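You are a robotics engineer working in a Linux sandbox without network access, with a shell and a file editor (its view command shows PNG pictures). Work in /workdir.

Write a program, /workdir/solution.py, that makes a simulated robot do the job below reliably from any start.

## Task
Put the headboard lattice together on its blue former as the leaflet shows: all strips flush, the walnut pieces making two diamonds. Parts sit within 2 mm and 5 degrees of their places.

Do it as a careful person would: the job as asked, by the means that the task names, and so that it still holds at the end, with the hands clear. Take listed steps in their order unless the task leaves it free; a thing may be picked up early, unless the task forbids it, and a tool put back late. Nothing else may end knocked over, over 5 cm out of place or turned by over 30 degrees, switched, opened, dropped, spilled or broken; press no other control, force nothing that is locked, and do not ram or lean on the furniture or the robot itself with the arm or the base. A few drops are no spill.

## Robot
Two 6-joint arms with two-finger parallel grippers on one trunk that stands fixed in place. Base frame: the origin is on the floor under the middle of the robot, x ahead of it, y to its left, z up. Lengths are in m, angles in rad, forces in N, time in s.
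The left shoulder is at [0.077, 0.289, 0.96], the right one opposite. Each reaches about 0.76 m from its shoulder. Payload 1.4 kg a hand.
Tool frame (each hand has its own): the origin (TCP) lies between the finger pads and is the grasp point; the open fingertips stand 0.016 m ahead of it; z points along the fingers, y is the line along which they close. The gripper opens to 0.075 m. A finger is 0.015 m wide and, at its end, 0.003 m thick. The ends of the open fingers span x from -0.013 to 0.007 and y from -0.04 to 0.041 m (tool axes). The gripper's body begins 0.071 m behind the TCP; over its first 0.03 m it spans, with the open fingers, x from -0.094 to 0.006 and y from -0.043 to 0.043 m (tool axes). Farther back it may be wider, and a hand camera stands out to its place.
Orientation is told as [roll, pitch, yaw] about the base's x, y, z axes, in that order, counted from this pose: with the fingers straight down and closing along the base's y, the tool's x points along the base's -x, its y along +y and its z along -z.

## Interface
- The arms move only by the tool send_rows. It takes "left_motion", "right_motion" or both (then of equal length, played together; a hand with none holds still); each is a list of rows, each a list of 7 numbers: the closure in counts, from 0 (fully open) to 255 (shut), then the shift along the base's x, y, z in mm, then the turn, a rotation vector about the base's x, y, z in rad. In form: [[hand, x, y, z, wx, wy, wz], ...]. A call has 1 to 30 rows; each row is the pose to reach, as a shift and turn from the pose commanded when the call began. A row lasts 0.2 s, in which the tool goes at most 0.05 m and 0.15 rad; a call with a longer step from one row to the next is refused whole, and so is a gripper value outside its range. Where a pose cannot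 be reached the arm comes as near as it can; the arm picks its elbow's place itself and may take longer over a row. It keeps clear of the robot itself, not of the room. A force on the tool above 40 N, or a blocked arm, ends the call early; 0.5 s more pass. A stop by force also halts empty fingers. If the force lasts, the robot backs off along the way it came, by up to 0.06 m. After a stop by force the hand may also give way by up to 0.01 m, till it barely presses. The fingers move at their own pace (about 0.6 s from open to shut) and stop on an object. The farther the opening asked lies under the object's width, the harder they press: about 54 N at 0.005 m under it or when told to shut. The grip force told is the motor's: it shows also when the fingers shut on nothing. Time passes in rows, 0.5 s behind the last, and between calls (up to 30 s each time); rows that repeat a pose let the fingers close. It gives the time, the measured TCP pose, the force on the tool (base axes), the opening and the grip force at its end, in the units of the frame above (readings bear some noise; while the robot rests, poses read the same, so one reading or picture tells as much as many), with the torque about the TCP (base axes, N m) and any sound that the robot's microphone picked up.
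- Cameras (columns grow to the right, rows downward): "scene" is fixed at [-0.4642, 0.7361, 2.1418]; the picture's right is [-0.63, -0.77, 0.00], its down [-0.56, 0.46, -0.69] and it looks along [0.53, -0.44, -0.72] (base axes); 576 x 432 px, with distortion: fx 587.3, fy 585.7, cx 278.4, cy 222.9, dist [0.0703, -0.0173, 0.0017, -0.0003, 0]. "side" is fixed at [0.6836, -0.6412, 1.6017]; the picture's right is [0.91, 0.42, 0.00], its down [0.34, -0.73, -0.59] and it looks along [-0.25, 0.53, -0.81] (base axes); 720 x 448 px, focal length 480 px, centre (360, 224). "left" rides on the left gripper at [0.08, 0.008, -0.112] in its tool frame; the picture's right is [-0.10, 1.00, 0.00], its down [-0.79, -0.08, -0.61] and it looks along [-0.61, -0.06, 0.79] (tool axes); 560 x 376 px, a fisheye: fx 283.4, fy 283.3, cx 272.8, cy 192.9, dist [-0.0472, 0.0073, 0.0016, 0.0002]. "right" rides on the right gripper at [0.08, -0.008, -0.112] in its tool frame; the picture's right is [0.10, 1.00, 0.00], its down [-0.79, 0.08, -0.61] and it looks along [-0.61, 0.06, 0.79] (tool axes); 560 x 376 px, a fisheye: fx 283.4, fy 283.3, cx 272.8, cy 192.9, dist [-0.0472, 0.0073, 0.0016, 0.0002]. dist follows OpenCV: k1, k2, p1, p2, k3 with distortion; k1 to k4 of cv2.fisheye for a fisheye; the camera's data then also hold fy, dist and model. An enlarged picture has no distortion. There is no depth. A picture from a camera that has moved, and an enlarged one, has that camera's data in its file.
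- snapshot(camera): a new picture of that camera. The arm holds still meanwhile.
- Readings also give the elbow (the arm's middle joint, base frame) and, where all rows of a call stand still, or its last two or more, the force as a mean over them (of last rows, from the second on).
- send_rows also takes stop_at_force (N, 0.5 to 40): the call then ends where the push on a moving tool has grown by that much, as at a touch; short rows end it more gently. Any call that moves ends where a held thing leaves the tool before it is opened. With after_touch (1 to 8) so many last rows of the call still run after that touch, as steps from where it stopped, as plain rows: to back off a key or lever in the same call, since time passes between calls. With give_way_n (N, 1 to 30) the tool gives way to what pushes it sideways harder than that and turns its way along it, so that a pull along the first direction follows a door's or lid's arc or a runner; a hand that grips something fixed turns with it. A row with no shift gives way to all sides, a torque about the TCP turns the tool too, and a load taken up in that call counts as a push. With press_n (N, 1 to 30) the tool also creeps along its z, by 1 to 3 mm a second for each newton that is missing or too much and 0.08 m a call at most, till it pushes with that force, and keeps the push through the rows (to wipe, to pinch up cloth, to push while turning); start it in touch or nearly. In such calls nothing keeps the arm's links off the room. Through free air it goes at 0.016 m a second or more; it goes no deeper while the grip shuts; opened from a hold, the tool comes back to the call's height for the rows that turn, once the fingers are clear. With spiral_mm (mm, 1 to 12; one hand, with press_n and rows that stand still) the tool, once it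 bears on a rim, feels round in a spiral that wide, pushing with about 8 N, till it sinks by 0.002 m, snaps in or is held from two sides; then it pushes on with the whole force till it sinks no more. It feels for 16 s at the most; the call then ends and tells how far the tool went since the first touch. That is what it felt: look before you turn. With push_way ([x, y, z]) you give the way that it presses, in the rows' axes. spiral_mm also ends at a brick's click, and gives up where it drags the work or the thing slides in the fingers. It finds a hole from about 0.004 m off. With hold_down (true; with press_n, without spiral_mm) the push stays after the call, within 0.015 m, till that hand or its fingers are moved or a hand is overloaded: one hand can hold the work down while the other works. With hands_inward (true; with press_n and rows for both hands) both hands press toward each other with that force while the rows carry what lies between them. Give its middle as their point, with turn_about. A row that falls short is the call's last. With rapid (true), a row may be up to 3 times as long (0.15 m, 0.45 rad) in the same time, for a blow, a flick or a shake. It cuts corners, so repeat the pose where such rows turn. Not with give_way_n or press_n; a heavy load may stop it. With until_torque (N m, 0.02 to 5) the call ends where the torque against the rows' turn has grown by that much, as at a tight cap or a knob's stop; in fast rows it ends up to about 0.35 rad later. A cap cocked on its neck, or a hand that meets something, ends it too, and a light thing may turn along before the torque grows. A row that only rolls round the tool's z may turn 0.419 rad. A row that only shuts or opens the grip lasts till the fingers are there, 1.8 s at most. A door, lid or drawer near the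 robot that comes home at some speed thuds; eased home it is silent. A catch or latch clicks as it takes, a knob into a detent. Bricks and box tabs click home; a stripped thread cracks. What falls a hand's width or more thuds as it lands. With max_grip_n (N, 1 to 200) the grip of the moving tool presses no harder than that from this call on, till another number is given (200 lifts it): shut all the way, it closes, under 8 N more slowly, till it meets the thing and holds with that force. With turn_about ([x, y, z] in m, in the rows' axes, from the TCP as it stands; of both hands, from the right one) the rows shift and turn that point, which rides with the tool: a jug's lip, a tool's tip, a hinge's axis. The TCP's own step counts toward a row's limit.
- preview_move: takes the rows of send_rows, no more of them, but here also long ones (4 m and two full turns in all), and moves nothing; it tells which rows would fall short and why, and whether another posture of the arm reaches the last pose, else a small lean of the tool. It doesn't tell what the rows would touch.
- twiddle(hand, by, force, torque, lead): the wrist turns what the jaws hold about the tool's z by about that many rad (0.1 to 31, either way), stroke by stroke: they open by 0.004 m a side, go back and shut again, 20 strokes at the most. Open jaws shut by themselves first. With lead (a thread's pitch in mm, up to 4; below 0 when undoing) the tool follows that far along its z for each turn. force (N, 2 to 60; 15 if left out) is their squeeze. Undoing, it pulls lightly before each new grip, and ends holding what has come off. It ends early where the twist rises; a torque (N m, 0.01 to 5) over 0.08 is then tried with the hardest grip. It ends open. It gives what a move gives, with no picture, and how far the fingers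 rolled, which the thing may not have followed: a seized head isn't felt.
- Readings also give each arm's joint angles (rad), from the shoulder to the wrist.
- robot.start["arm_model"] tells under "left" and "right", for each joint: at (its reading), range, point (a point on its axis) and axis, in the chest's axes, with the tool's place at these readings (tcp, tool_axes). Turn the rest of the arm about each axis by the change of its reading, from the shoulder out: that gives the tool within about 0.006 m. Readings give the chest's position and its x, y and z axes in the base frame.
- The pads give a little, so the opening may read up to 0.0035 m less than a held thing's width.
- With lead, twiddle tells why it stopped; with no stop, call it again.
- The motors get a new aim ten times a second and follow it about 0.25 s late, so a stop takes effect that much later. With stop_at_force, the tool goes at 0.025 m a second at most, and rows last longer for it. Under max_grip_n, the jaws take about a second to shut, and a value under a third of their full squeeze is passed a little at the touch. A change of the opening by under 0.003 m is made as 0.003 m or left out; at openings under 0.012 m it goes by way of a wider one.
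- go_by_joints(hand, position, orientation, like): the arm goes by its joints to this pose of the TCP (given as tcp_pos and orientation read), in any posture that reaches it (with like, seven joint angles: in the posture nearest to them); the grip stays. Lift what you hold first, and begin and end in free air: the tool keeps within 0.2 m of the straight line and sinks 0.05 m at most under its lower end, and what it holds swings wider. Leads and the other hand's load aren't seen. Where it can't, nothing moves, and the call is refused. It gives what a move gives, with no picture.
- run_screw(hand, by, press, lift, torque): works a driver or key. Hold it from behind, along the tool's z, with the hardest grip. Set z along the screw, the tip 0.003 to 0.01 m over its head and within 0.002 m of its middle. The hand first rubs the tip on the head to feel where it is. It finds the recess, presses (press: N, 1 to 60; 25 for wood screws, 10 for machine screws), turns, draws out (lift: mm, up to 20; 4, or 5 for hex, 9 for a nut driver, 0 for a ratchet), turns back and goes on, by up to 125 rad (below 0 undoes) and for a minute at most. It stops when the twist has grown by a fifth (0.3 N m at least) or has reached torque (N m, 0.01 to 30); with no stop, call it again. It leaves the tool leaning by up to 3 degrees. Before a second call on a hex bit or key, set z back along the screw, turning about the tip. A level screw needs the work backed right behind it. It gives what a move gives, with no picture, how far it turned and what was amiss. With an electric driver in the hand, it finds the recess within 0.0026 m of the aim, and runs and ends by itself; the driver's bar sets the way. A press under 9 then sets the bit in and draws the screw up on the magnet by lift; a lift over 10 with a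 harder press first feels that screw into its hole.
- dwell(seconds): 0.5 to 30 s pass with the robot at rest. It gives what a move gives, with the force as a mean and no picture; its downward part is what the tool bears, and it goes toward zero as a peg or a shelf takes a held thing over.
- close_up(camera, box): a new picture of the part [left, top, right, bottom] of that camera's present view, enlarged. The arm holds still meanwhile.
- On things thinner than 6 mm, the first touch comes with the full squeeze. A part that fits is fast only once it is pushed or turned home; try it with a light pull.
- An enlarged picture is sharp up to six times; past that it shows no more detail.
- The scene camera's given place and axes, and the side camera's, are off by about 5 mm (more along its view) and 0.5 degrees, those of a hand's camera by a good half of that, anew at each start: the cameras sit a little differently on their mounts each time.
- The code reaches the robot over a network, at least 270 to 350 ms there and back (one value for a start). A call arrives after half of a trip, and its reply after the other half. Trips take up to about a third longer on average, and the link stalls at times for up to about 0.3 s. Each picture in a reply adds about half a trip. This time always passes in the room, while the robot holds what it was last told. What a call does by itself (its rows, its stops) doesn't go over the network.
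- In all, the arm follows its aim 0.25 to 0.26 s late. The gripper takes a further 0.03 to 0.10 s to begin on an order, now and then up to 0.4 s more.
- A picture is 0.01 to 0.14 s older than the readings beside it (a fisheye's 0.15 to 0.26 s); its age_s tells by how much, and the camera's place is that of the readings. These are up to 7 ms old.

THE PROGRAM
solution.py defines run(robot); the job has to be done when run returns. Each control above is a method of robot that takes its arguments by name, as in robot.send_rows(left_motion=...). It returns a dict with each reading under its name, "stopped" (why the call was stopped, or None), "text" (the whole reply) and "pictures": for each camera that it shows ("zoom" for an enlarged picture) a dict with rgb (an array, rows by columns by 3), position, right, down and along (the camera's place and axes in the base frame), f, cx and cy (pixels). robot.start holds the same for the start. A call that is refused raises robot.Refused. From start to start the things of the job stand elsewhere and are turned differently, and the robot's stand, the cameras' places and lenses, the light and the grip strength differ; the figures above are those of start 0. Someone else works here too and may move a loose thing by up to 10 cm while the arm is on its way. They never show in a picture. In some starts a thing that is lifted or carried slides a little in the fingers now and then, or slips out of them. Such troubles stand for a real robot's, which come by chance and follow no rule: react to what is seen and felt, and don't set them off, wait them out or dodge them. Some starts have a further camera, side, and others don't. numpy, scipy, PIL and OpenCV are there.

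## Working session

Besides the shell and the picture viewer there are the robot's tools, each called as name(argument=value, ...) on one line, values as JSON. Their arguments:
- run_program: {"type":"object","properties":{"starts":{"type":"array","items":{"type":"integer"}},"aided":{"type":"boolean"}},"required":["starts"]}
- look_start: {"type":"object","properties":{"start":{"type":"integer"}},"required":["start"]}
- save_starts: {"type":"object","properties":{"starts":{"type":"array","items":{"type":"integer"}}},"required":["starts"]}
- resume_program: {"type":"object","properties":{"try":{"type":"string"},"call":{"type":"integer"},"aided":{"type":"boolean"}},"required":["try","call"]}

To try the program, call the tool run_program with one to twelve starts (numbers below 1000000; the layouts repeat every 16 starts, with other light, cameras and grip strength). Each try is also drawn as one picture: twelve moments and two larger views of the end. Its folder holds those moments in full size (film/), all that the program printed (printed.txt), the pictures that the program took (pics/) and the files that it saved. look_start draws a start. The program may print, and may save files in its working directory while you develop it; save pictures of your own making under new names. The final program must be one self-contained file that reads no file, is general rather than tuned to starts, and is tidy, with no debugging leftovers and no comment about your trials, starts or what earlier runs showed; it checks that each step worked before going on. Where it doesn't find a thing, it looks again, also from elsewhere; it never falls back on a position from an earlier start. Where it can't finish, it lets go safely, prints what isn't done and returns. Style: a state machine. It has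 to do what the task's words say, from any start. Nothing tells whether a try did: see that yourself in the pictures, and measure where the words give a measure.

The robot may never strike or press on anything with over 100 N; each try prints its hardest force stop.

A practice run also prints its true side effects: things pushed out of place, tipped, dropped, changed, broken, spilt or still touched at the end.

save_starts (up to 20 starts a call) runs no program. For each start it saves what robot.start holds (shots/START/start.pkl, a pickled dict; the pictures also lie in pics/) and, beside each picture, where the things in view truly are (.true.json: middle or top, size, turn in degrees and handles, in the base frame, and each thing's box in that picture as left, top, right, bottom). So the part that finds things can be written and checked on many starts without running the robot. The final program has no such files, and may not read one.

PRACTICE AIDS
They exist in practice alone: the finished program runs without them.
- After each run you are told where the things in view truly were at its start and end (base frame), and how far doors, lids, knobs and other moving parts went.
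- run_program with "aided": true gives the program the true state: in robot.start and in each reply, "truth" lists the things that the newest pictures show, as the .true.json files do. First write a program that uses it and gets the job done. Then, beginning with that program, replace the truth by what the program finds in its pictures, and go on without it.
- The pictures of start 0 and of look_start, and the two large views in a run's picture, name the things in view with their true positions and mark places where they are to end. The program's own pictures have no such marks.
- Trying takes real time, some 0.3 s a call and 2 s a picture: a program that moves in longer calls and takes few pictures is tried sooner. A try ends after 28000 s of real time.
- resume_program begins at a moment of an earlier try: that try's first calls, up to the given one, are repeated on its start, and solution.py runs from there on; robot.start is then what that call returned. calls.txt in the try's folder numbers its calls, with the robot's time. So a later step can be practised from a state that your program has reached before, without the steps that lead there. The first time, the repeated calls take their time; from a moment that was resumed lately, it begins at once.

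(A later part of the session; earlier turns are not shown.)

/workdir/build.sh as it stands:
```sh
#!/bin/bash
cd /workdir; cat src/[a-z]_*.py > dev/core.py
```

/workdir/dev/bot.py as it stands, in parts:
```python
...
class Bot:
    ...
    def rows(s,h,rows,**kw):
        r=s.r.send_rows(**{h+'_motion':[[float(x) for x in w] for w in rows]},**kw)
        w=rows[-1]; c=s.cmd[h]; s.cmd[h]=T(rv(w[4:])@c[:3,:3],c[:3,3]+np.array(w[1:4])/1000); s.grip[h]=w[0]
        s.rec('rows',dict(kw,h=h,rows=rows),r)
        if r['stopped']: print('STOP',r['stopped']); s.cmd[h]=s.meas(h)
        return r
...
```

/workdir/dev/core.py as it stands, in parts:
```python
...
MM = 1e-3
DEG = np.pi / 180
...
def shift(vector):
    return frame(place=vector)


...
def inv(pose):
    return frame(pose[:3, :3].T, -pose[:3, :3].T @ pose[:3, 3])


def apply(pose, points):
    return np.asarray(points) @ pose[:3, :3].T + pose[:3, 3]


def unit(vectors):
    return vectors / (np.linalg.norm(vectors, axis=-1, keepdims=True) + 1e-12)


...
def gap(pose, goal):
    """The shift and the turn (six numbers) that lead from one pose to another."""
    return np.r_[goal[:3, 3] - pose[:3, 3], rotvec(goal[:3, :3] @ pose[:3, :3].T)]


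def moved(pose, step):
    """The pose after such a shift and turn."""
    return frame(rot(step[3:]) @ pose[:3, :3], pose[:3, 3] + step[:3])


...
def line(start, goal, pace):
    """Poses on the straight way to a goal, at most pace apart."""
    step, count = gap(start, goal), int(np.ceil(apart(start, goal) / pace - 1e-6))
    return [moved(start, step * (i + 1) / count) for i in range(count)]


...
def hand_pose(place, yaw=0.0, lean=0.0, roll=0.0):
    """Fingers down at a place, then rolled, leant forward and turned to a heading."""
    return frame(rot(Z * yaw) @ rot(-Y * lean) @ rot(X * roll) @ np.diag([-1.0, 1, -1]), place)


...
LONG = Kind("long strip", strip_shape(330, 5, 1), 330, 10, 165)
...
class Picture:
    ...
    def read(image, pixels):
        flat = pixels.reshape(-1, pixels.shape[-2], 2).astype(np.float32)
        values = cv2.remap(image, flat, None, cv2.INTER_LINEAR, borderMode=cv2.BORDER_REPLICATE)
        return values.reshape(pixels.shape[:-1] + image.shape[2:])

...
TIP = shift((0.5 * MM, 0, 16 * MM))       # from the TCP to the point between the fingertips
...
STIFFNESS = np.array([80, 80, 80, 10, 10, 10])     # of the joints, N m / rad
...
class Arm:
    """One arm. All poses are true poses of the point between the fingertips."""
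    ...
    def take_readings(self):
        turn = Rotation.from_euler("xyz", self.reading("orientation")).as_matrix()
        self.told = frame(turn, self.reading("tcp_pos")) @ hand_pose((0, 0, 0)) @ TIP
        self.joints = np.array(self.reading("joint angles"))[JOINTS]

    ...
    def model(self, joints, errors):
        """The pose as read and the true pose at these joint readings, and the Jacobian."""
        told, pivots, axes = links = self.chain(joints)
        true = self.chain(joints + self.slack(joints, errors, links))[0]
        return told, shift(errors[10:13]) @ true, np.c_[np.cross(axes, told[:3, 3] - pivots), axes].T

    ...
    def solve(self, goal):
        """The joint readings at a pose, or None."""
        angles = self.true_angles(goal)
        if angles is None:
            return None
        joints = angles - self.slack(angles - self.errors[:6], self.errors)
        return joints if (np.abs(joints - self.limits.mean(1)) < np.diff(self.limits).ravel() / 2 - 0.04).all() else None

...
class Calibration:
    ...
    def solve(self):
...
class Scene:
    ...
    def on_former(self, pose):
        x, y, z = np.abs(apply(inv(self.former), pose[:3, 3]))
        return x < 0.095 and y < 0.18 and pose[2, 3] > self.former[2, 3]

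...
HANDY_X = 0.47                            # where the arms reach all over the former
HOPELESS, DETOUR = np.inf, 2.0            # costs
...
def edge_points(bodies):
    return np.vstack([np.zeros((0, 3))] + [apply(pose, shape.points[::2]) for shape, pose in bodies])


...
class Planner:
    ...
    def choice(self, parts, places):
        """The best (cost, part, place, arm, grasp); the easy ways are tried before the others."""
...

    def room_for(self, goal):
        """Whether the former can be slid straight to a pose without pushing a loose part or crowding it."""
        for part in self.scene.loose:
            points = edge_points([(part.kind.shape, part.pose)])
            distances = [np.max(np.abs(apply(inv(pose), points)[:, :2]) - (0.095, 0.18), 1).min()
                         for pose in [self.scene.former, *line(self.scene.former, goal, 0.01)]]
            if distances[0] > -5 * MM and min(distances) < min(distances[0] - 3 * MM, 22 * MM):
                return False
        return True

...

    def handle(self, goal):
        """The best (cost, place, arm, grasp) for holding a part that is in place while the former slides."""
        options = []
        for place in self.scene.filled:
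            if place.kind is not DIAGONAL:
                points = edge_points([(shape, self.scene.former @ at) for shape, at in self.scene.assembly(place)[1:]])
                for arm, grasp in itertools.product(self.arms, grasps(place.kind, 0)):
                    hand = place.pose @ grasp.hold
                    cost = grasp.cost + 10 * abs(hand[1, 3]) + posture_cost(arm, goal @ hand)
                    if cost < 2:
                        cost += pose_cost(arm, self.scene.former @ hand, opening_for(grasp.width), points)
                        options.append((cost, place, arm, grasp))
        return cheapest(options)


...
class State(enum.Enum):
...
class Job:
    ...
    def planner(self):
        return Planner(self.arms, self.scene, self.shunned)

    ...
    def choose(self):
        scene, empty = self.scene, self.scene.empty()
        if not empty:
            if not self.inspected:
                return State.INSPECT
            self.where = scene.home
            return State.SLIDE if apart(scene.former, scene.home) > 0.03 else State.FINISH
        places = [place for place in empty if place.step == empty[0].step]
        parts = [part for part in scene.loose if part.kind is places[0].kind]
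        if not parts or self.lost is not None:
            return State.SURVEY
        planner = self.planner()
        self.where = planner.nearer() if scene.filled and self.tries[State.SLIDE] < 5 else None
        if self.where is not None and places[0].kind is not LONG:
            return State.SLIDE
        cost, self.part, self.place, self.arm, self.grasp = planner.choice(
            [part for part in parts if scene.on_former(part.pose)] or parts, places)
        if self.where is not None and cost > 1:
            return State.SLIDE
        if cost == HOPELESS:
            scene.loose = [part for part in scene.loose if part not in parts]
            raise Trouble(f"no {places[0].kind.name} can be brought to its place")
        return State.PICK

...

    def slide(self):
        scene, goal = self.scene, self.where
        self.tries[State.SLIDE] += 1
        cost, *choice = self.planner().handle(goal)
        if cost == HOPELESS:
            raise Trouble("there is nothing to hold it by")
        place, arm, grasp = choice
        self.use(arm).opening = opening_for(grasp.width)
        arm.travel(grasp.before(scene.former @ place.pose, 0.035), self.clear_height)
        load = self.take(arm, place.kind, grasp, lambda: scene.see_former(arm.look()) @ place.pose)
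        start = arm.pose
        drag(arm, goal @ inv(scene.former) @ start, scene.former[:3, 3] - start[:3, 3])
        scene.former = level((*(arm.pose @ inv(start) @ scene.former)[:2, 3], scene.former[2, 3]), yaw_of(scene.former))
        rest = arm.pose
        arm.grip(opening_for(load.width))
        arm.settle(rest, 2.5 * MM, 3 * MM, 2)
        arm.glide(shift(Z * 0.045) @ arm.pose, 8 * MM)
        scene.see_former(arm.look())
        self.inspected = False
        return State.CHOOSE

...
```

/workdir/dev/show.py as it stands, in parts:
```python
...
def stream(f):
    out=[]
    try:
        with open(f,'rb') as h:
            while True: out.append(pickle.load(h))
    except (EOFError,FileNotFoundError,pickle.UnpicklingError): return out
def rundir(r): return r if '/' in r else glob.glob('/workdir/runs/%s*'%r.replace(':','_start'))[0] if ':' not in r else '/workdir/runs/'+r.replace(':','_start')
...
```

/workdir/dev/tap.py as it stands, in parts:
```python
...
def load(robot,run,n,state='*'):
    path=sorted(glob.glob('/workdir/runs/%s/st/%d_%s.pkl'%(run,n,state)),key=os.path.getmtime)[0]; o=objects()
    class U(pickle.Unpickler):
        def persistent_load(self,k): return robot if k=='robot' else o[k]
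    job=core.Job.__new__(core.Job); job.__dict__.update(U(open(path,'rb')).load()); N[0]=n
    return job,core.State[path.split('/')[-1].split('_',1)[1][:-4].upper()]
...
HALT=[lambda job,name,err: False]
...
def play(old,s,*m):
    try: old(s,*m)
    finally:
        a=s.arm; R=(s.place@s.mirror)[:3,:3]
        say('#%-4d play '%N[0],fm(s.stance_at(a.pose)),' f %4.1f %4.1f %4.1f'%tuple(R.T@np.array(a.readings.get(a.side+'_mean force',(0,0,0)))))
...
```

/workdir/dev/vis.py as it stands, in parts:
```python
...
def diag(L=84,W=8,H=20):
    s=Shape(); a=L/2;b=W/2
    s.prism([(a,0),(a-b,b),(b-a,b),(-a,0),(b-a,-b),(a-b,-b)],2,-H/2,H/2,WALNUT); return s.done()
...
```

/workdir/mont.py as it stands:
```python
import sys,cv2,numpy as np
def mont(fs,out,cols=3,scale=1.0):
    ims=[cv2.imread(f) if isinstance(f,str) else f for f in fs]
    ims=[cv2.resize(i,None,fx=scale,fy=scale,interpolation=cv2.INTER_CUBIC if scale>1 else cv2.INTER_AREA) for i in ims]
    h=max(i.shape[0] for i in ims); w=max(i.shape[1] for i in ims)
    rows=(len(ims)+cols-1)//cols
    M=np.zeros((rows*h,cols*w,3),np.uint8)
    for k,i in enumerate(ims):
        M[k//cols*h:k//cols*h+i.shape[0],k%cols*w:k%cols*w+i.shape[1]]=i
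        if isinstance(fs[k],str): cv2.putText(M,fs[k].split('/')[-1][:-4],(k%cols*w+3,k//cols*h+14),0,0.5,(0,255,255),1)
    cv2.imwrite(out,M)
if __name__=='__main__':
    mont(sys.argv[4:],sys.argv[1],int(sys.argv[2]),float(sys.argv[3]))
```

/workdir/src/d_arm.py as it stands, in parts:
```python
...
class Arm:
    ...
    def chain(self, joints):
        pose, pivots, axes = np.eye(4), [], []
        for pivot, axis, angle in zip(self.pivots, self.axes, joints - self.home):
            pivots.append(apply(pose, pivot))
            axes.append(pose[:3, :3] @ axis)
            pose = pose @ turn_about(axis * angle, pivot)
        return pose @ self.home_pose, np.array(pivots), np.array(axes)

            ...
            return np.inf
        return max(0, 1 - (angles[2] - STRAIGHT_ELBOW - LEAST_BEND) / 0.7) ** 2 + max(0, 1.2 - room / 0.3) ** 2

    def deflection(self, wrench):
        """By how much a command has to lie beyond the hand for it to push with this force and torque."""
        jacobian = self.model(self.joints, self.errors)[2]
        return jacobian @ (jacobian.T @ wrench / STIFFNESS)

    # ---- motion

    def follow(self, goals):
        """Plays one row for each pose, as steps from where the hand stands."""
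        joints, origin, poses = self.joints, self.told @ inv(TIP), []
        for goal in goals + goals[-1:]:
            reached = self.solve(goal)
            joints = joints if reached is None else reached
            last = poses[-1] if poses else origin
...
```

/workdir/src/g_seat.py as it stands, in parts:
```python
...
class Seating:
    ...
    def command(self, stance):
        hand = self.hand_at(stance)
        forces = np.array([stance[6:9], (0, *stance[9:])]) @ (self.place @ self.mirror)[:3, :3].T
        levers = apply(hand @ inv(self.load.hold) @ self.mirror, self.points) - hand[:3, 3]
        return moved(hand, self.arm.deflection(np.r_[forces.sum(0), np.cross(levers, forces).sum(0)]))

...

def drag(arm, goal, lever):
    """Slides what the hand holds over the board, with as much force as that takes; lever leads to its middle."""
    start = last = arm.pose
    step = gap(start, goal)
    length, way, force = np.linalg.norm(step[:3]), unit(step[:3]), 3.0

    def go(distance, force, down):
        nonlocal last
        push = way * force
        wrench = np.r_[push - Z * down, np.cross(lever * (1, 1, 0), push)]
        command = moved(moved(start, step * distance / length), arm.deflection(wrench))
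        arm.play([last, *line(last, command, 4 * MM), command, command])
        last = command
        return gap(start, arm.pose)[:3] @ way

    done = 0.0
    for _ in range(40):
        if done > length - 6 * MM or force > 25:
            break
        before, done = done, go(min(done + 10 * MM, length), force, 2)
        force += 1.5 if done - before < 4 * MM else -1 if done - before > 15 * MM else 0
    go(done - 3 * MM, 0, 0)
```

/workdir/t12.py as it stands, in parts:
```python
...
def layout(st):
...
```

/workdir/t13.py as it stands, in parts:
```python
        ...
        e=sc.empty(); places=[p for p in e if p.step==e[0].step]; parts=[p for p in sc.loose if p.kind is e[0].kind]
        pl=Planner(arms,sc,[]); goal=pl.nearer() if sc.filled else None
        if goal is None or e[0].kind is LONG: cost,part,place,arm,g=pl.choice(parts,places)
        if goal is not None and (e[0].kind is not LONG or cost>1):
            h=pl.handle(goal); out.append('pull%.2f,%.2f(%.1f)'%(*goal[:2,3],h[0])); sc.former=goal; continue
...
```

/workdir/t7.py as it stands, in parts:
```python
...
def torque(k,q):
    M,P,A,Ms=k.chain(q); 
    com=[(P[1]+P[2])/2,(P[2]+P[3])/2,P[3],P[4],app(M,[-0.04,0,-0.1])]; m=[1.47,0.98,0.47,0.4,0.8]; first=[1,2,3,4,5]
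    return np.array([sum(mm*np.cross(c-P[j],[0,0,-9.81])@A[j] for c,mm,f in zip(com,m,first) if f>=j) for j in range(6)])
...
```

```bash
cd /workdir; python - <<'E'
p='src/h_plan.py'; s=open(p).read()
a=s.index('    def room_for'); b=s.index('    def handle')
s=s[:a]+'''    def room_for(self, goal, margin):
        """Whether the former can be slid straight to a pose without pushing a loose part or crowding it."""
        for part in self.scene.loose:
            points = edge_points([(part.kind.shape, part.pose)])
            gaps = [np.max(np.abs(apply(inv(pose), points)[:, :2]) - (0.095, 0.18), 1).min()
                    for pose in [self.scene.former, *line(self.scene.former, goal, 0.01)]]
            needed = margin + 10 * MM * (part.kind is LONG)
            if gaps[0] > -5 * MM and (min(gaps) < min(gaps[0] - MM, 5 * MM) or gaps[-1] < min(gaps[0] - MM, needed)):
                return False
        return True

    def nearer(self, margin):
        """A pose of the former that is well nearer to the robot and free, or None."""
        former = self.scene.former
        goals = (shift((-x, y * MM, 0)) @ former for x in np.arange(former[0, 3] - HANDY_X, 0.047, -0.01)
                 for y in sorted(range(-36, 37, 4), key=abs))
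        return next((goal for goal in goals if self.room_for(goal, margin)), None)

'''+s[b:]
open(p,'w').write(s)
p='src/i_job.py'; s=open(p).read()
a=s.index("        self.where = planner.nearer()"); b=s.index("        if cost == HOPELESS:\n            scene.loose")
s=s[:a]+'''        cost, self.part, self.place, self.arm, self.grasp = planner.choice(
            [part for part in parts if scene.on_former(part.pose)] or parts, places)
        if scene.filled and self.tries[State.SLIDE] < 5 and (cost > 1.5 or places[0].kind is not LONG):
            self.where = planner.nearer((17 if cost < HOPELESS else 12) * MM)
            if self.where is not None:
                return State.SLIDE
'''+s[b:]
s=s.replace('''    def slide(self):
''','''    def press(self):
        return State.CHECK

    def slide(self):
''')
open(p,'w').write(s)
p='t13.py'; s=open(p).read()
s=s.replace("goal=pl.nearer() if sc.filled else None","cost,part,place,arm,g=pl.choice(parts,places)").replace("        if goal is None or e[0].kind is LONG: cost,part,place,arm,g=pl.choice(parts,places)\n","        goal=pl.nearer(.017 if cost<np.inf else .012) if sc.filled and (e[0].kind is not LONG or cost>1.5) else None\n").replace("if goal is not None and (e[0].kind is not LONG or cost>1):","if goal is not None:")
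open(p,'w').write(s)
E
./build.sh; export OMP_NUM_THREADS=1; (python t13.py 0 1 4 > /tmp/a.txt 2>&1 &  python t13.py 8 12 >/tmp/b.txt 2>&1; wait); cat /tmp/a.txt /tmp/b.txt; python -c "
import sys; sys.path.insert(0,'dev'); import tap"; python -m pyflakes dev/core.py 2>&1 | head
```

```text
0 0.56,0.00 10s l0.4 l0.3 r1.1 l0.2 pull0.47,0.02(0.2) l0.1 l0.1 l0.1 l0.3 r0.0 r0.0 r0.3 r1.7 r0.1 r0.3 r1.2 rR2.5 back(0.4)
1 0.61,0.00 9s l0.6 l0.4 pull0.53,0.00(0.5) l0.3 pull0.47,0.01(0.4) l0.1 l0.1 l0.2 l0.1 l0.4 r0.0 r0.1 r0.4 r1.4 r0.7 r0.9 r1.4 rH4.2 back(0.4)
4 0.61,-0.10 7s r0.4 r0.3 r1.5 pull0.53,-0.10(0.4) l0.4 pull0.47,-0.10(0.4) l0.2 l0.3 lR2.1 lR2.1 r0.0 r0.0 r0.0 r0.1 r0.1 r0.0 r/1.8 rR/4.3 back(0.4)
8 0.56,0.00 18s l0.4 l0.3 r1.1 pull0.50,0.00(0.4) l0.1 l0.1 l0.2 l0.1 l1.3 r0.0 r0.0 r0.3 rR2.2 r0.0 r0.5 r3.7 rH4.2 back(0.4)
12 0.61,0.05 15s l0.5 l0.3 pull0.53,0.06(0.4) l0.2 pull0.47,0.06(0.4) l0.1 l0.1 l0.1 l0.1 l0.2 r0.0 r0.0 r0.5 rR2.2 r0.2 r0.5 rR3.9 rR/5.1 back(0.4)
python3.13: No module named pyflakes
```

run_program(starts=[10,6])

```text
start 10: the program ran to its end; ended at 97 s after 41 calls; force stops 0; side effects: none; picture: runs/021_start10/film.png
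truly, at the start (base frame, m): long lattice strip middle [0.25, -0.05, 0.749], turned -90.0 degrees; long lattice strip middle [0.291, -0.05, 0.749], turned -90.0 degrees; long lattice strip middle [0.332, -0.05, 0.749], turned -90.0 degrees; short lattice strip middle [0.4, 0.166, 0.749], turned -90.0 degrees; short lattice strip middle [0.4, 0.206, 0.749], turned -90.0 degrees; short lattice strip middle [0.4, 0.246, 0.749], turned -90.0 degrees; short lattice strip middle [0.332, 0.289, 0.749], turned 97.0 degrees; short lattice strip middle [0.4, 0.326, 0.749], turned -90.0 degrees; walnut diagonal middle [0.302, -0.392, 0.749], turned 97.0 degrees; walnut diagonal middle [0.48, -0.424, 0.74], turned -7.0 degrees; walnut diagonal middle [0.238, -0.348, 0.749], turned 173.0 degrees; walnut diagonal middle [0.345, -0.358, 0.749], turned 72.0 degrees; walnut diagonal middle [0.268, -0.279, 0.749], turned -86.0 degrees; walnut diagonal middle [0.51, -0.285, 0.749], turned -86.0 degrees; walnut diagonal middle [0.387, -0.339, 0.749], turned -102.0 degrees; walnut diagonal middle [0.444, -0.252, 0.749], turned -177.0 degrees
truly, at the end (base frame, m): long lattice strip middle [0.25, -0.05, 0.749], turned -90.0 degrees; long lattice strip middle [0.291, -0.05, 0.749], turned -90.0 degrees; long lattice strip middle [0.332, -0.05, 0.749], turned -90.0 degrees; short lattice strip middle [0.4, 0.166, 0.749], turned -90.0 degrees; short lattice strip middle [0.4, 0.206, 0.749], turned -90.0 degrees; short lattice strip middle [0.4, 0.246, 0.749], turned -90.0 degrees; short lattice strip middle [0.332, 0.289, 0.749], turned 97.0 degrees; short lattice strip middle [0.4, 0.326, 0.749], turned -90.0 degrees; walnut diagonal middle [0.302, -0.392, 0.749], turned 97.0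 degrees; walnut diagonal middle [0.48, -0.424, 0.74], turned -7.0 degrees; walnut diagonal middle [0.238, -0.348, 0.749], turned 173.0 degrees; walnut diagonal middle [0.345, -0.358, 0.749], turned 72.0 degrees; walnut diagonal middle [0.268, -0.279, 0.749], turned -86.0 degrees; walnut diagonal middle [0.51, -0.285, 0.749], turned -86.0 degrees; walnut diagonal middle [0.387, -0.339, 0.749], turned -102.0 degrees; walnut diagonal middle [0.444, -0.252, 0.749], turned -177.0 degrees

start 6: the program ran to its end; ended at 260 s after 116 calls; force stops 0; side effects: la long1 is still touched; picture: runs/021_start6/film.png
truly, at the start (base frame, m): long lattice strip middle [0.35, 0.05, 0.749], turned -90.0 degrees; long lattice strip middle [0.391, 0.05, 0.749], turned -90.0 degrees; long lattice strip middle [0.432, 0.05, 0.749], turned -90.0 degrees; short lattice strip middle [0.5, 0.266, 0.749], turned -90.0 degrees; short lattice strip middle [0.5, 0.306, 0.749], turned -90.0 degrees; short lattice strip middle [0.5, 0.346, 0.749], turned -90.0 degrees; short lattice strip middle [0.5, 0.386, 0.749], turned -90.0 degrees; short lattice strip middle [0.5, 0.426, 0.749], turned -90.0 degrees; walnut diagonal middle [0.377, -0.177, 0.749], turned 5.0 degrees; walnut diagonal middle [0.588, -0.17, 0.749], turned 4.0 degrees; walnut diagonal middle [0.353, -0.262, 0.749], turned -71.0 degrees; walnut diagonal middle [0.471, -0.29, 0.749], turned 67.0 degrees; walnut diagonal middle [0.566, -0.256, 0.749], turned -38.0 degrees; walnut diagonal middle [0.56, -0.206, 0.749], turned 0.0 degrees; walnut diagonal middle [0.561, -0.324, 0.74], turned 165.0 degrees; walnut diagonal middle [0.646, -0.254, 0.749], turned 103.0 degrees
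truly, at the end (base frame, m): long lattice strip middle [0.35, 0.05, 0.749], turned -90.0 degrees; long lattice strip middle [0.489, 0.049, 0.774], turned -90.0 degrees; long lattice strip middle [0.559, 0.05, 0.774], turned -90.0 degrees; short lattice strip middle [0.5, 0.266, 0.749], turned -90.0 degrees; short lattice strip middle [0.5, 0.306, 0.749], turned -90.0 degrees; short lattice strip middle [0.5, 0.346, 0.749], turned -90.0 degrees; short lattice strip middle [0.5, 0.386, 0.749], turned -90.0 degrees; short lattice strip middle [0.5, 0.426, 0.749], turned -90.0 degrees; walnut diagonal middle [0.377, -0.177, 0.749], turned 5.0 degrees; walnut diagonal middle [0.588, -0.17, 0.749], turned 4.0 degrees; walnut diagonal middle [0.353, -0.262, 0.749], turned -71.0 degrees; walnut diagonal middle [0.471, -0.29, 0.749], turned 67.0 degrees; walnut diagonal middle [0.566, -0.256, 0.749], turned -38.0 degrees; walnut diagonal middle [0.56, -0.206, 0.749], turned 0.0 degrees; walnut diagonal middle [0.561, -0.324, 0.74], turned 165.0 degrees; walnut diagonal middle [0.646, -0.254, 0.749], turned 103.0 degrees
```

```bash
cd /workdir; cut -c1-190 runs/021_start10/out.txt; cut -c1-190 runs/021_start6/out.txt
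```

```text
#0 CALIBRATE right t0
  former [460 -48 763 y-1 up1.0]
#30 SURVEY left t67
#32  found long strip 1.4s [246 -47 749 y89 up1.0]0.89
#32  found short strip 1.0s [404 210 744 y-1 up1.0]0.92 [404 250 744 y-2 up1.0]0.93 [403 169 745 y-1 up1.0]0.90 [247 23 748 y-91 up-1.0]0.84
#32  found walnut piece 0.2s [261 -278 748 y-86 up1.0]0.77
#34  found long strip 1.3s
#34  found short strip 0.9s [399 169 744 y-1 up1.0]0.95 [399 209 745 y-1 up1.0]0.97 [399 250 747 y-1 up1.0]0.99 [288 24 742 y89 up-1.0]0.95 [247 25 743 y89 up-1.0]0.92
#34  found walnut piece 0.2s
#37  found long strip 1.0s
#37  found walnut piece 0.4s [380 -337 747 y78 up1.0]0.84 [338 -356 747 y72 up1.0]0.89 [295 -390 745 y-84 up1.0]0.86
#39  found long strip 1.3s
#39  found walnut piece 0.3s [507 -285 744 y-87 up1.0]0.93 [440 -249 746 y3 up1.0]0.80
#41  found long strip 1.1s
#41  found walnut piece 0.3s [505 -286 745 y-86 up1.0]0.93 [439 -253 747 y2 up1.0]0.84
#41 TROUBLE in survey : there is no posture to look from
#0 CALIBRATE right t0
  former [570 50 762 y-0 up1.0]
#30 SURVEY left t64
#32  found long strip 1.4s [398 49 748 y90 up1.0]0.82 [357 49 748 y90 up1.0]0.74
#32  found short strip 1.0s [511 266 744 y-1 up1.0]0.90 [510 386 746 y-1 up1.0]0.78 [510 346 745 y-1 up1.0]0.86 [510 306 745 y-1 up1.0]0.93
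#32  found walnut piece 0.4s [383 -182 745 y1 up1.0]0.71
#34  found long strip 1.2s
#34  found short strip 0.9s [507 268 746 y-0 up1.0]0.84 [507 387 748 y-0 up1.0]0.77 [506 308 748 y-0 up1.0]0.78 [397 121 745 y-90 up-1.0]0.79 [506 347 748 y-0 up1.0]0.70 [357 123 746 y-90 up
#34  found walnut piece 0.1s
#37  found long strip 1.2s
#37  found walnut piece 0.4s [573 -258 744 y-37 up1.0]0.78 [593 -172 745 y4 up1.0]0.82 [655 -256 743 y-76 up1.0]0.90 [566 -208 745 y0 up1.0]0.77 [478 -293 744 y67 up1.0]0.79
#39  found long strip 1.3s
#39  found walnut piece 0.3s [568 -205 747 y-1 up1.0]0.65 [600 -172 743 y4 up1.0]0.65
#41  found long strip 1.1s
#41  found walnut piece 0.4s [655 -259 742 y-77 up1.0]0.86 [575 -260 742 y-38 up1.0]0.81 [569 -209 742 y-0 up1.0]0.77 [596 -174 743 y4 up1.0]0.71
#43  found long strip 1.4s
#43  found walnut piece 0.4s [573 -258 746 y-37 up1.0]0.80 [478 -292 746 y67 up1.0]0.87 [385 -178 744 y5 up1.0]0.63 [560 -325 745 y-14 up1.0]0.66
#45  found long strip 1.5s [398 50 747 y-90 up1.0]0.84 [356 50 747 y-90 up1.0]0.82 [439 50 746 y-90 up1.0]0.86
#45  found walnut piece 0.4s [561 -318 744 y-16 up1.0]0.81 [386 -177 744 y5 up1.0]0.84
#48  found walnut piece 0.1s
#50  found walnut piece 0.1s
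#53  found walnut piece 0.4s [564 -211 745 y1 up1.0]0.71 [572 -259 742 y-38 up1.0]0.77 [590 -177 746 y6 up1.0]0.68 [476 -294 744 y67 up1.0]0.58
#56  found walnut piece 0.4s
#56 CHOOSE 0.2s long strip [439 50 746 y-90 up1.0] along -35 dir [ 0.   0.5 -0.9]
#56 PICK left t132
#58   part  q 0.85 0.9 2.6 1.5 | 1.1 -0.3 -0.3 
#60   part  q 0.84 0.2 0.0 0.2 | 0.3 0.0 0.1 
#65   took  w 58.2 -3.0 0.0 -0.6 | 0.0 -0.5 -0.0
#67 SEAT left t150 long strip at x 0, y 0
#69   look  x -9.6 A -5.2  30.5 B -3.9  46.0 r -7.6  q 0.87 0.57 dF [1.6 1.7 0.8] dH -0.2 -0.1 0.3 | 0.0 1.1 0.1
#71   play  x -6.8 A -1.2   0.1 B -1.7  14.8 r -5.7  f -0.6 -3.4  0.3
#72   play  x  1.5 A -2.0   0.8 B -6.2  11.2 r -4.2  f -1.9  2.9  0.5
#73   play  x  1.5 A -1.4   0.5 B -0.1   0.8 r -4.1  f -3.0 -2.9  1.3
#74   play  x -0.7 A -2.3   0.6 B -0.9   0.6 r -0.0  f  1.1  1.1  2.1
#76 CHECK left t180
#78   place long strip at x 0, y 0 [-0.1 -0.1] q 0.61 0.61
#78 CHOOSE 0.4s long strip [398 50 747 y-90 up1.0] along -35 dir [ 0.   0.3 -1. ]
#78 PICK left t181
#80   part  q 0.83 1.1 2.0 1.1 | 1.0 -0.3 -0.4 
#82   part  q 0.80 0.3 -0.0 0.2 | 0.9 -0.0 -0.1 
#87   took  w 58.2 -0.8 0.0 -1.6 | -0.0 0.2 -0.0
#89 SEAT left t199 long strip at x -70, y 0
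#91   look  x -6.9 A -7.3  32.5 B -7.6  43.5 r -6.3  q 0.89 0.66 dF [-0.4  0.4  0.6] dH 0.1 -0.0 -0.0 | -0.0 -0.3 -0.1
#93   play  x -5.8 A -0.3   1.8 B -2.2  18.0 r -6.1  f  0.3 -0.9  0.2
#94   play  x  1.7 A -1.3   0.9 B -5.4  12.6 r -4.2  f -2.3  1.0 -0.1
#95   play  x  2.6 A  0.0   0.3 B  1.1   3.7 r -4.2  f -4.2 -3.6  2.7
#96   play  x -0.2 A -1.2   0.2 B -0.2   0.5 r -0.1  f  0.3 -0.0  1.8
#98 CHECK left t228
#100  place long strip at x -70, y 0 [ 0.4 -0.1] q 0.76 0.76
#100 SLIDE left t230
#109  took  w 58.2 -1.4 0.0 -1.6 | -0.0 -0.3 0.0
#116 STOP stopped in row 6 (left hand): the arm was blocked; the commanded pose is now the measured one
#116 TROUBLE in slide : the left arm was stopped: stopped in row 6 (left hand): the arm was blocked; the commanded pose is now the measured one
```

```bash
cd /workdir; python dev/show.py 021:6 3 1 1.6 - 32 34 37 41 45 53; cat > dev/calls.py <<'E'
import sys; sys.path.insert(0,'/workdir/dev')
from show import *
np.set_printoptions(precision=1,suppress=True,linewidth=200)
for name,kw,r in stream(rundir(sys.argv[1])+'/calls.pkl'):
    if int(sys.argv[2])<=r['n']<=int(sys.argv[3]) and name=='send_rows':
        k=list(kw)[0]; s=k[:-7]; rows=np.array(kw[k])
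        print(r['n'],s,len(rows),'g%d'%rows[-1,0],rows[-1,1:4],np.degrees(rows[-1,4:]),'->',np.array(r[s+'_tcp_pos'])*1000,np.degrees(r[s+'_orientation']),'F',np.array(r.get(s+'_mean force',r[s+'_wrist_force'])),'w%.1f'%(r[s+'_gripper_width']*1000))
E
python dev/calls.py 021:6 108 116
```

```text
108 left 2 g30 [-1.   0.1 -1.7] [ 0.   0.2 -0. ] -> [491.   87.7 789.8] [  0.6 -13.1   0.1] F [0.8 0.6 3.7] w65.9
109 left 2 g255 [0. 0. 0.] [0. 0. 0.] -> [491.2  87.3 790.1] [  0.6 -13.1   0. ] F [-1.   1.2  3.3] w58.2
110 left 13 g255 [-38.3   4.7 -11.9] [ 1.5  6.3 -1.3] -> [487.2  87.5 789.3] [  0.6 -14.3  -0.2] F [ 5.8 -0.2  5.6] w58.2
111 left 7 g255 [-16.    1.6  -3.2] [ 0.6  2.7 -0.7] -> [486.5  87.4 789.1] [  0.6 -14.9  -0.3] F [4.1 2.3 5.7] w58.2
112 left 6 g255 [-12.8   1.4  -3.6] [ 0.5  2.6 -0.7] -> [485.7  87.6 788.8] [  0.7 -14.9  -0.4] F [7.5 0.7 6.9] w58.2
113 left 6 g255 [-12.8   1.4  -3.1] [ 0.5  2.6 -0.7] -> [485.1  87.4 788.7] [  0.9 -14.7  -0.6] F [6.8 2.7 7.5] w58.2
114 left 6 g255 [-12.4   1.4  -2.9] [ 0.5  2.6 -0.6] -> [484.   87.3 788.6] [  0.9 -14.9  -0.7] F [9.2 2.2 8.7] w58.2
115 left 6 g255 [-13.2   1.5  -3.4] [ 0.5  2.6 -0.7] -> [481.6  87.7 787.4] [  1.1 -14.6  -1. ] F [11.4  1.8 10.6] w58.2
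116 left 6 g255 [-14.5   1.7  -2.6] [ 0.5  2.6 -0.6] -> [487.5  85.8 790.1] [  0.9 -16.3  -0.5] F [11.   3.4 12.7] w58.2
```

View /workdir/v/a.png

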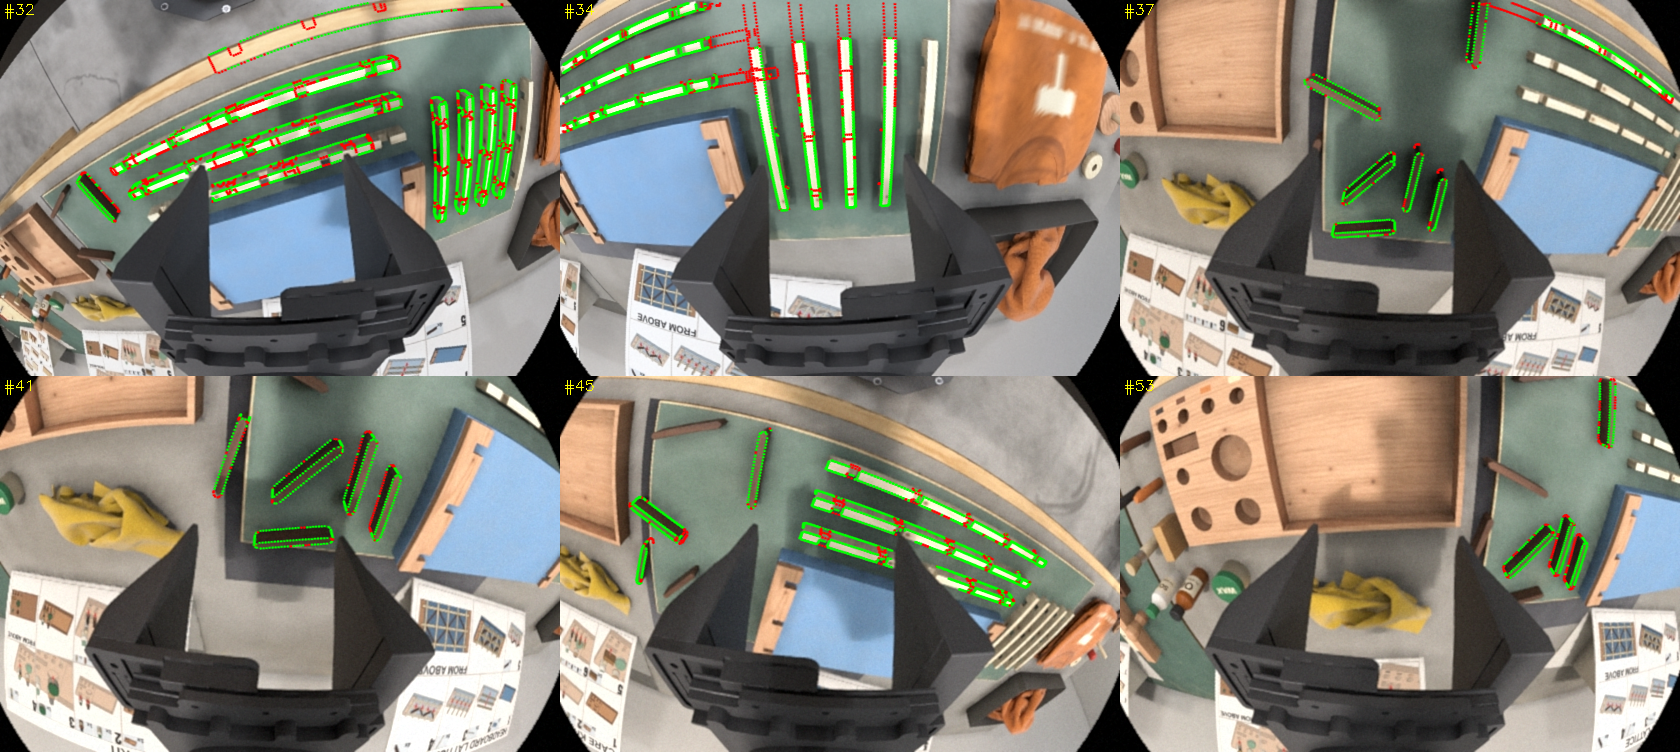

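```bash
cd /workdir; cat > t14.py <<'E'
import sys; sys.path.insert(0,'dev')
from t12 import layout
from core import *
from show import stream
np.set_printoptions(precision=2,suppress=True,linewidth=200)
arms,F,loose=layout(6); a=arms[0]
for x in (0.54,0.47,0.4):
  for lean in (0,10,20,30,40):
    p=hand_pose((x,0.085,0.775),0,lean*DEG); q=a.solve(p)
    if q is None: continue
    J=a.model(q,a.errors)[2]; C=J@np.diag(1/STIFFNESS)@J.T
    print(x,lean,'mm/N',C[:3,0]*1000,'deg/N',np.degrees(C[3:,0]),'dq/N',J[0]/STIFFNESS)
# stiffness check from the run
calls=stream('runs/021_start6/calls.pkl'); S=dict(calls[0][2]); a=Arm(None,S,'left')
def state(n):
    r=[c for c in calls if c[2]['n']==n][0]; S.update(r[2]); a.take_readings(); return r
state(109); cmd=a.told@inv(TIP); q0=a.joints.copy(); w0=np.r_[S['left_mean force'],S['left_wrist_torque']]; t0=a.model(q0,a.errors)[2].T@w0
off=a.model(q0,a.errors)[0]@inv(a.told)
for n in range(110,116):
    r=state(n); row=np.array(r[1]['left_motion'][-1]); cmd=moved(cmd,np.r_[row[1:4]*MM,row[4:]])
    qc=a.solve(off@cmd@TIP); J=a.model(a.joints,a.errors)[2]; t=J.T@np.r_[S['left_mean force'],S['left_wrist_torque']]-t0
    print(n,'dq',qc-a.joints,'tau',-t,'model wrench',np.linalg.solve(J.T,STIFFNESS*(qc-a.joints)))
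E
python t14.py
```

```text
0.54 10 mm/N [ 7.88 -0.42  1.8 ] deg/N [-0.28 -1.69  0.22] dq/N [-0.   -0.   -0.   -0.02  0.01  0.  ]
0.54 20 mm/N [ 8.   -0.67  3.14] deg/N [-0.34 -1.68  0.29] dq/N [-0.   -0.   -0.   -0.02  0.01  0.  ]
0.54 30 mm/N [ 7.55 -0.75  4.2 ] deg/N [-0.39 -1.6   0.34] dq/N [-0.   -0.   -0.   -0.02  0.01  0.  ]
0.54 40 mm/N [ 6.7  -0.71  4.9 ] deg/N [-0.45 -1.46  0.37] dq/N [-0.   -0.   -0.   -0.02  0.01  0.  ]
0.47 0 mm/N [ 7.85 -0.76  0.56] deg/N [-0.3  -1.68  0.15] dq/N [-0.   -0.   -0.   -0.02  0.01  0.  ]
0.47 10 mm/N [ 8.22 -1.06  1.8 ] deg/N [-0.33 -1.7   0.23] dq/N [-0.   -0.   -0.   -0.02  0.01  0.  ]
0.47 20 mm/N [ 8.07 -1.24  2.97] deg/N [-0.38 -1.66  0.3 ] dq/N [-0.   -0.   -0.   -0.02  0.01  0.  ]
0.47 30 mm/N [ 7.48 -1.28  3.92] deg/N [-0.44 -1.56  0.37] dq/N [-0.   -0.   -0.   -0.02  0.01  0.  ]
0.47 40 mm/N [ 6.53 -1.2   4.51] deg/N [-0.5  -1.41  0.4 ] dq/N [-0.   -0.   -0.   -0.02  0.01  0.  ]
0.4 0 mm/N [ 7.97 -1.36  0.46] deg/N [-0.35 -1.67  0.15] dq/N [-0.   -0.   -0.   -0.02  0.01  0.  ]
0.4 10 mm/N [ 8.15 -1.63  1.61] deg/N [-0.38 -1.67  0.24] dq/N [-0.   -0.   -0.   -0.02  0.01  0.  ]
0.4 20 mm/N [ 7.86 -1.78  2.68] deg/N [-0.43 -1.61  0.32] dq/N [-0.   -0.   -0.   -0.02  0.01  0.  ]
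0.4 30 mm/N [ 7.14 -1.78  3.52] deg/N [-0.48 -1.49  0.39] dq/N [-0.   -0.   -0.   -0.02  0.01  0.  ]
0.4 40 mm/N [ 6.1  -1.62  3.99] deg/N [-0.53 -1.31  0.44] dq/N [-0.   -0.   -0.   -0.02  0.01  0.  ]
110 dq [ 0.01  0.01  0.02  0.09 -0.04 -0.  ] tau [ 0.87  2.25  2.88  1.76 -0.46 -0.04] model wrench [-7.44  1.69 -1.63 -0.48 -0.95 -0.08]
111 dq [ 0.02  0.02  0.03  0.13 -0.05 -0.  ] tau [ 1.65  1.96  2.17  1.28 -0.61 -0.07] model wrench [-10.25   1.9   -1.91  -0.56  -1.2   -0.13]
112 dq [ 0.02  0.02  0.04  0.16 -0.07 -0.01] tau [ 1.75  3.13  3.71  2.18 -0.81 -0.11] model wrench [-12.17   2.22  -2.59  -0.67  -1.37  -0.2 ]
113 dq [ 0.03  0.03  0.06  0.18 -0.08 -0.01] tau [ 2.54  3.26  3.45  1.92 -0.97 -0.18] model wrench [-18.68   4.63  -4.22  -1.38  -2.82  -0.32]
114 dq [ 0.04  0.04  0.06  0.22 -0.1  -0.02] tau [ 2.8   4.18  4.54  2.5  -1.13 -0.15] model wrench [-14.63   1.27  -4.75  -0.56  -1.37  -0.29]
115 dq [ 0.04  0.05  0.07  0.24 -0.11 -0.02] tau [ 3.15  5.5   5.81  3.12 -1.3  -0.25] model wrench [-17.49   1.75  -5.96  -0.75  -1.85  -0.37]
```

```bash
cd /workdir; python - <<'E'
p='src/d_arm.py'; s=open(p).read()
a=s.index('    def deflection'); b=s.index('    # ---- motion')
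s=s[:a]+'''    def pushing(self, pose, wrench):
        """The command under which the hand, if it is at this pose, pushes with this force and torque."""
        joints = self.solve(pose)
        joints = self.joints if joints is None else joints
        told, _, jacobian = self.model(joints, self.errors)
        return pose @ inv(told) @ self.chain(joints + jacobian.T @ wrench / STIFFNESS)[0]

'''+s[b:]
open(p,'w').write(s)
p='src/g_seat.py'; s=open(p).read()
s=s.replace("return moved(hand, self.arm.deflection(np.r_[forces.sum(0), np.cross(levers, forces).sum(0)]))","return self.arm.pushing(hand, np.r_[forces.sum(0), np.cross(levers, forces).sum(0)])")
a=s.index('def drag')
s=s[:a]+'''def drag(arm, goal, lever):
    """Slides what the hand holds over the board, with as much force as that takes; lever leads to its middle."""
    start, step = arm.pose, gap(arm.pose, goal)
    length, way = np.linalg.norm(step[:3]), unit(step[:3])
    wrench = np.r_[way, np.cross(lever * (1, 1, 0), way)]
    stance = np.zeros(2)

    def go(distance, force):
        rows = int(abs(distance - stance[0]) / (4 * MM) + abs(force - stance[1]) / 0.6) + 2
        path = [arm.pushing(moved(start, step * d / length), wrench * f) for d, f in np.linspace(stance, (distance, force), rows)]
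        arm.play(path + path[-1:] * 2)
        stance[:] = distance, force
        return gap(start, arm.pose)[:3] @ way

    done, force = 0.0, 4.0
    while done < length - 6 * MM and force < 20:
        before, done = done, go(min(done + 8 * MM, length), force)
        force += 1 if done - before < 4 * MM else -1 if done - before > 15 * MM else 0
    go(done - 3 * MM, 0)
'''
open(p,'w').write(s)
E
./build.sh; cat > solution.py <<'E'
import sys; sys.path.insert(0,'/workdir/dev')
from tap import *
@guard
def run(robot):
    job,state=load(robot,'021_start6',100,'slide')
    HALT[0]=lambda job,name,err: err is not None or name=='choose'
    job.run(state)
E
```

```text
(no output)
```

resume_program(try="021_start6", call=100)

```text
start 6: the program ran to its end; ended at 271 s after 24 calls; force stops 0; side effects: none; picture: runs/022_start6/film.png
truly, at the start (base frame, m): long lattice strip middle [0.35, 0.05, 0.749], turned -90.0 degrees; long lattice strip middle [0.391, 0.05, 0.749], turned -90.0 degrees; long lattice strip middle [0.432, 0.05, 0.749], turned -90.0 degrees; short lattice strip middle [0.5, 0.266, 0.749], turned -90.0 degrees; short lattice strip middle [0.5, 0.306, 0.749], turned -90.0 degrees; short lattice strip middle [0.5, 0.346, 0.749], turned -90.0 degrees; short lattice strip middle [0.5, 0.386, 0.749], turned -90.0 degrees; short lattice strip middle [0.5, 0.426, 0.749], turned -90.0 degrees; walnut diagonal middle [0.377, -0.177, 0.749], turned 5.0 degrees; walnut diagonal middle [0.588, -0.17, 0.749], turned 4.0 degrees; walnut diagonal middle [0.353, -0.262, 0.749], turned -71.0 degrees; walnut diagonal middle [0.471, -0.29, 0.749], turned 67.0 degrees; walnut diagonal middle [0.566, -0.256, 0.749], turned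 -38.0 degrees; walnut diagonal middle [0.56, -0.206, 0.749], turned 0.0 degrees; walnut diagonal middle [0.561, -0.324, 0.74], turned 165.0 degrees; walnut diagonal middle [0.646, -0.254, 0.749], turned 103.0 degrees
truly, at the end (base frame, m): long lattice strip middle [0.35, 0.05, 0.749], turned -90.0 degrees; long lattice strip middle [0.45, 0.05, 0.774], turned -90.0 degrees; long lattice strip middle [0.52, 0.05, 0.774], turned -90.0 degrees; short lattice strip middle [0.5, 0.266, 0.749], turned -90.0 degrees; short lattice strip middle [0.5, 0.306, 0.749], turned -90.0 degrees; short lattice strip middle [0.5, 0.346, 0.749], turned -90.0 degrees; short lattice strip middle [0.5, 0.386, 0.749], turned -90.0 degrees; short lattice strip middle [0.5, 0.426, 0.749], turned -90.0 degrees; walnut diagonal middle [0.377, -0.177, 0.749], turned 5.0 degrees; walnut diagonal middle [0.588, -0.17, 0.749], turned 4.0 degrees; walnut diagonal middle [0.353, -0.262, 0.749], turned -71.0 degrees; walnut diagonal middle [0.471, -0.29, 0.749], turned 67.0 degrees; walnut diagonal middle [0.566, -0.256, 0.749], turned -38.0 degrees; walnut diagonal middle [0.56, -0.206, 0.749], turned 0.0 degrees; walnut diagonal middle [0.561, -0.324, 0.74], turned 165.0 degrees; walnut diagonal middle [0.646, -0.254, 0.749], turned 103.0 degrees
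```

```bash
cd /workdir; cat runs/022*/out.txt; python dev/calls.py 022:6 108 140
```

```text
#100 SLIDE left t0
#111  took  w 58.2 -0.8 0.0 -1.6 | 0.0 -0.1 -0.0
  former [528 49 762 y-0 up1.0]
108 left 2 g35 [-0.7  0.1 -5.4] [0.1 0.3 0.1] -> [490.6  87.3 790.1] [  0.5 -13.2   0. ] F [0.1 0.7 2.4] w65.9
109 left 2 g35 [-0.3  0.3 -1.8] [0.1 0.3 0.1] -> [490.8  87.3 790.1] [  0.7 -12.8  -0.1] F [-1.7 -0.4  1.6] w65.9
110 left 2 g35 [-0.5  0.3 -1.8] [-0.1 -0.1  0.1] -> [490.7  87.1 790. ] [  0.7 -13.    0. ] F [ 0.7 -0.7  3.5] w65.9
111 left 2 g255 [0. 0. 0.] [0. 0. 0.] -> [491.6  87.8 790.1] [  0.7 -13.1   0. ] F [-0.3 -0.3  3.1] w58.2
112 left 11 g255 [-39.6   4.5  -6.4] [ 1.5  6.9 -1.7] -> [487.1  87.5 789.7] [  0.6 -13.9  -0.3] F [ 5.5 -0.2  2.6] w58.2
113 left 4 g255 [-4.4  0.2  0.2] [ 0. -0.  0.] -> [486.7  87.5 789.6] [  0.6 -14.6  -0.3] F [ 7.6 -1.5  3.1] w58.2
114 left 4 g255 [-8.1  1.3 -1.1] [ 0.4  1.7 -0.4] -> [485.9  87.4 789.7] [  0.6 -14.8  -0.3] F [ 8.1 -0.8  2. ] w58.2
115 left 4 g255 [-8.6  1.3 -0.8] [ 0.4  1.7 -0.4] -> [485.5  87.5 789.6] [  0.6 -14.7  -0.4] F [6.1 0.4 2. ] w58.2
116 left 4 g255 [-8.2  1.4 -0.6] [ 0.4  1.7 -0.4] -> [483.9  87.4 789.2] [  0.6 -14.6  -0.3] F [6.4 0.8 3.2] w58.2
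117 left 5 g255 [-9.4  1.5 -0.3] [ 0.4  1.7 -0.3] -> [474.9  88.  789.6] [  0.6 -12.9  -0.6] F [ 6.7 -0.   4.5] w58.2
118 left 5 g255 [-9.5  0.8  0.5] [ 0.1 -0.   0. ] -> [467.8  88.  789.7] [  0.5 -13.1  -0.6] F [ 8.5 -0.4  4. ] w58.2
119 left 4 g255 [-7.1  0.6  0.4] [ 0. -0.  0.] -> [456.8  87.8 789.7] [  0.6 -12.3  -0.3] F [ 8.1 -0.5  4.3] w58.2
120 left 5 g255 [-11.2   1.    0.7] [ 0.1 -0.   0. ] -> [444.   87.6 789.7] [  0.6 -12.   -0.4] F [ 7.5 -0.2  4. ] w58.2
121 left 16 g255 [ 61.1 -11.7   9. ] [ -3.2 -13.8   3.2] -> [448.   87.2 789.8] [  0.4 -13.6   0.1] F [0.3 0.4 3.5] w58.2
122 left 2 g30 [0. 0. 0.] [0. 0. 0.] -> [448.3  87.5 789.8] [  0.4 -13.6   0.4] F [-0.2  0.3  1.6] w66.2
123 left 7 g30 [ 0.2 -0.1 45.3] [-0. -0.  0.] -> [442.4  90.4 822.4] [  1.1 -12.3   0.2] F [ 0.6  0.2 -0.2] w66.2
```

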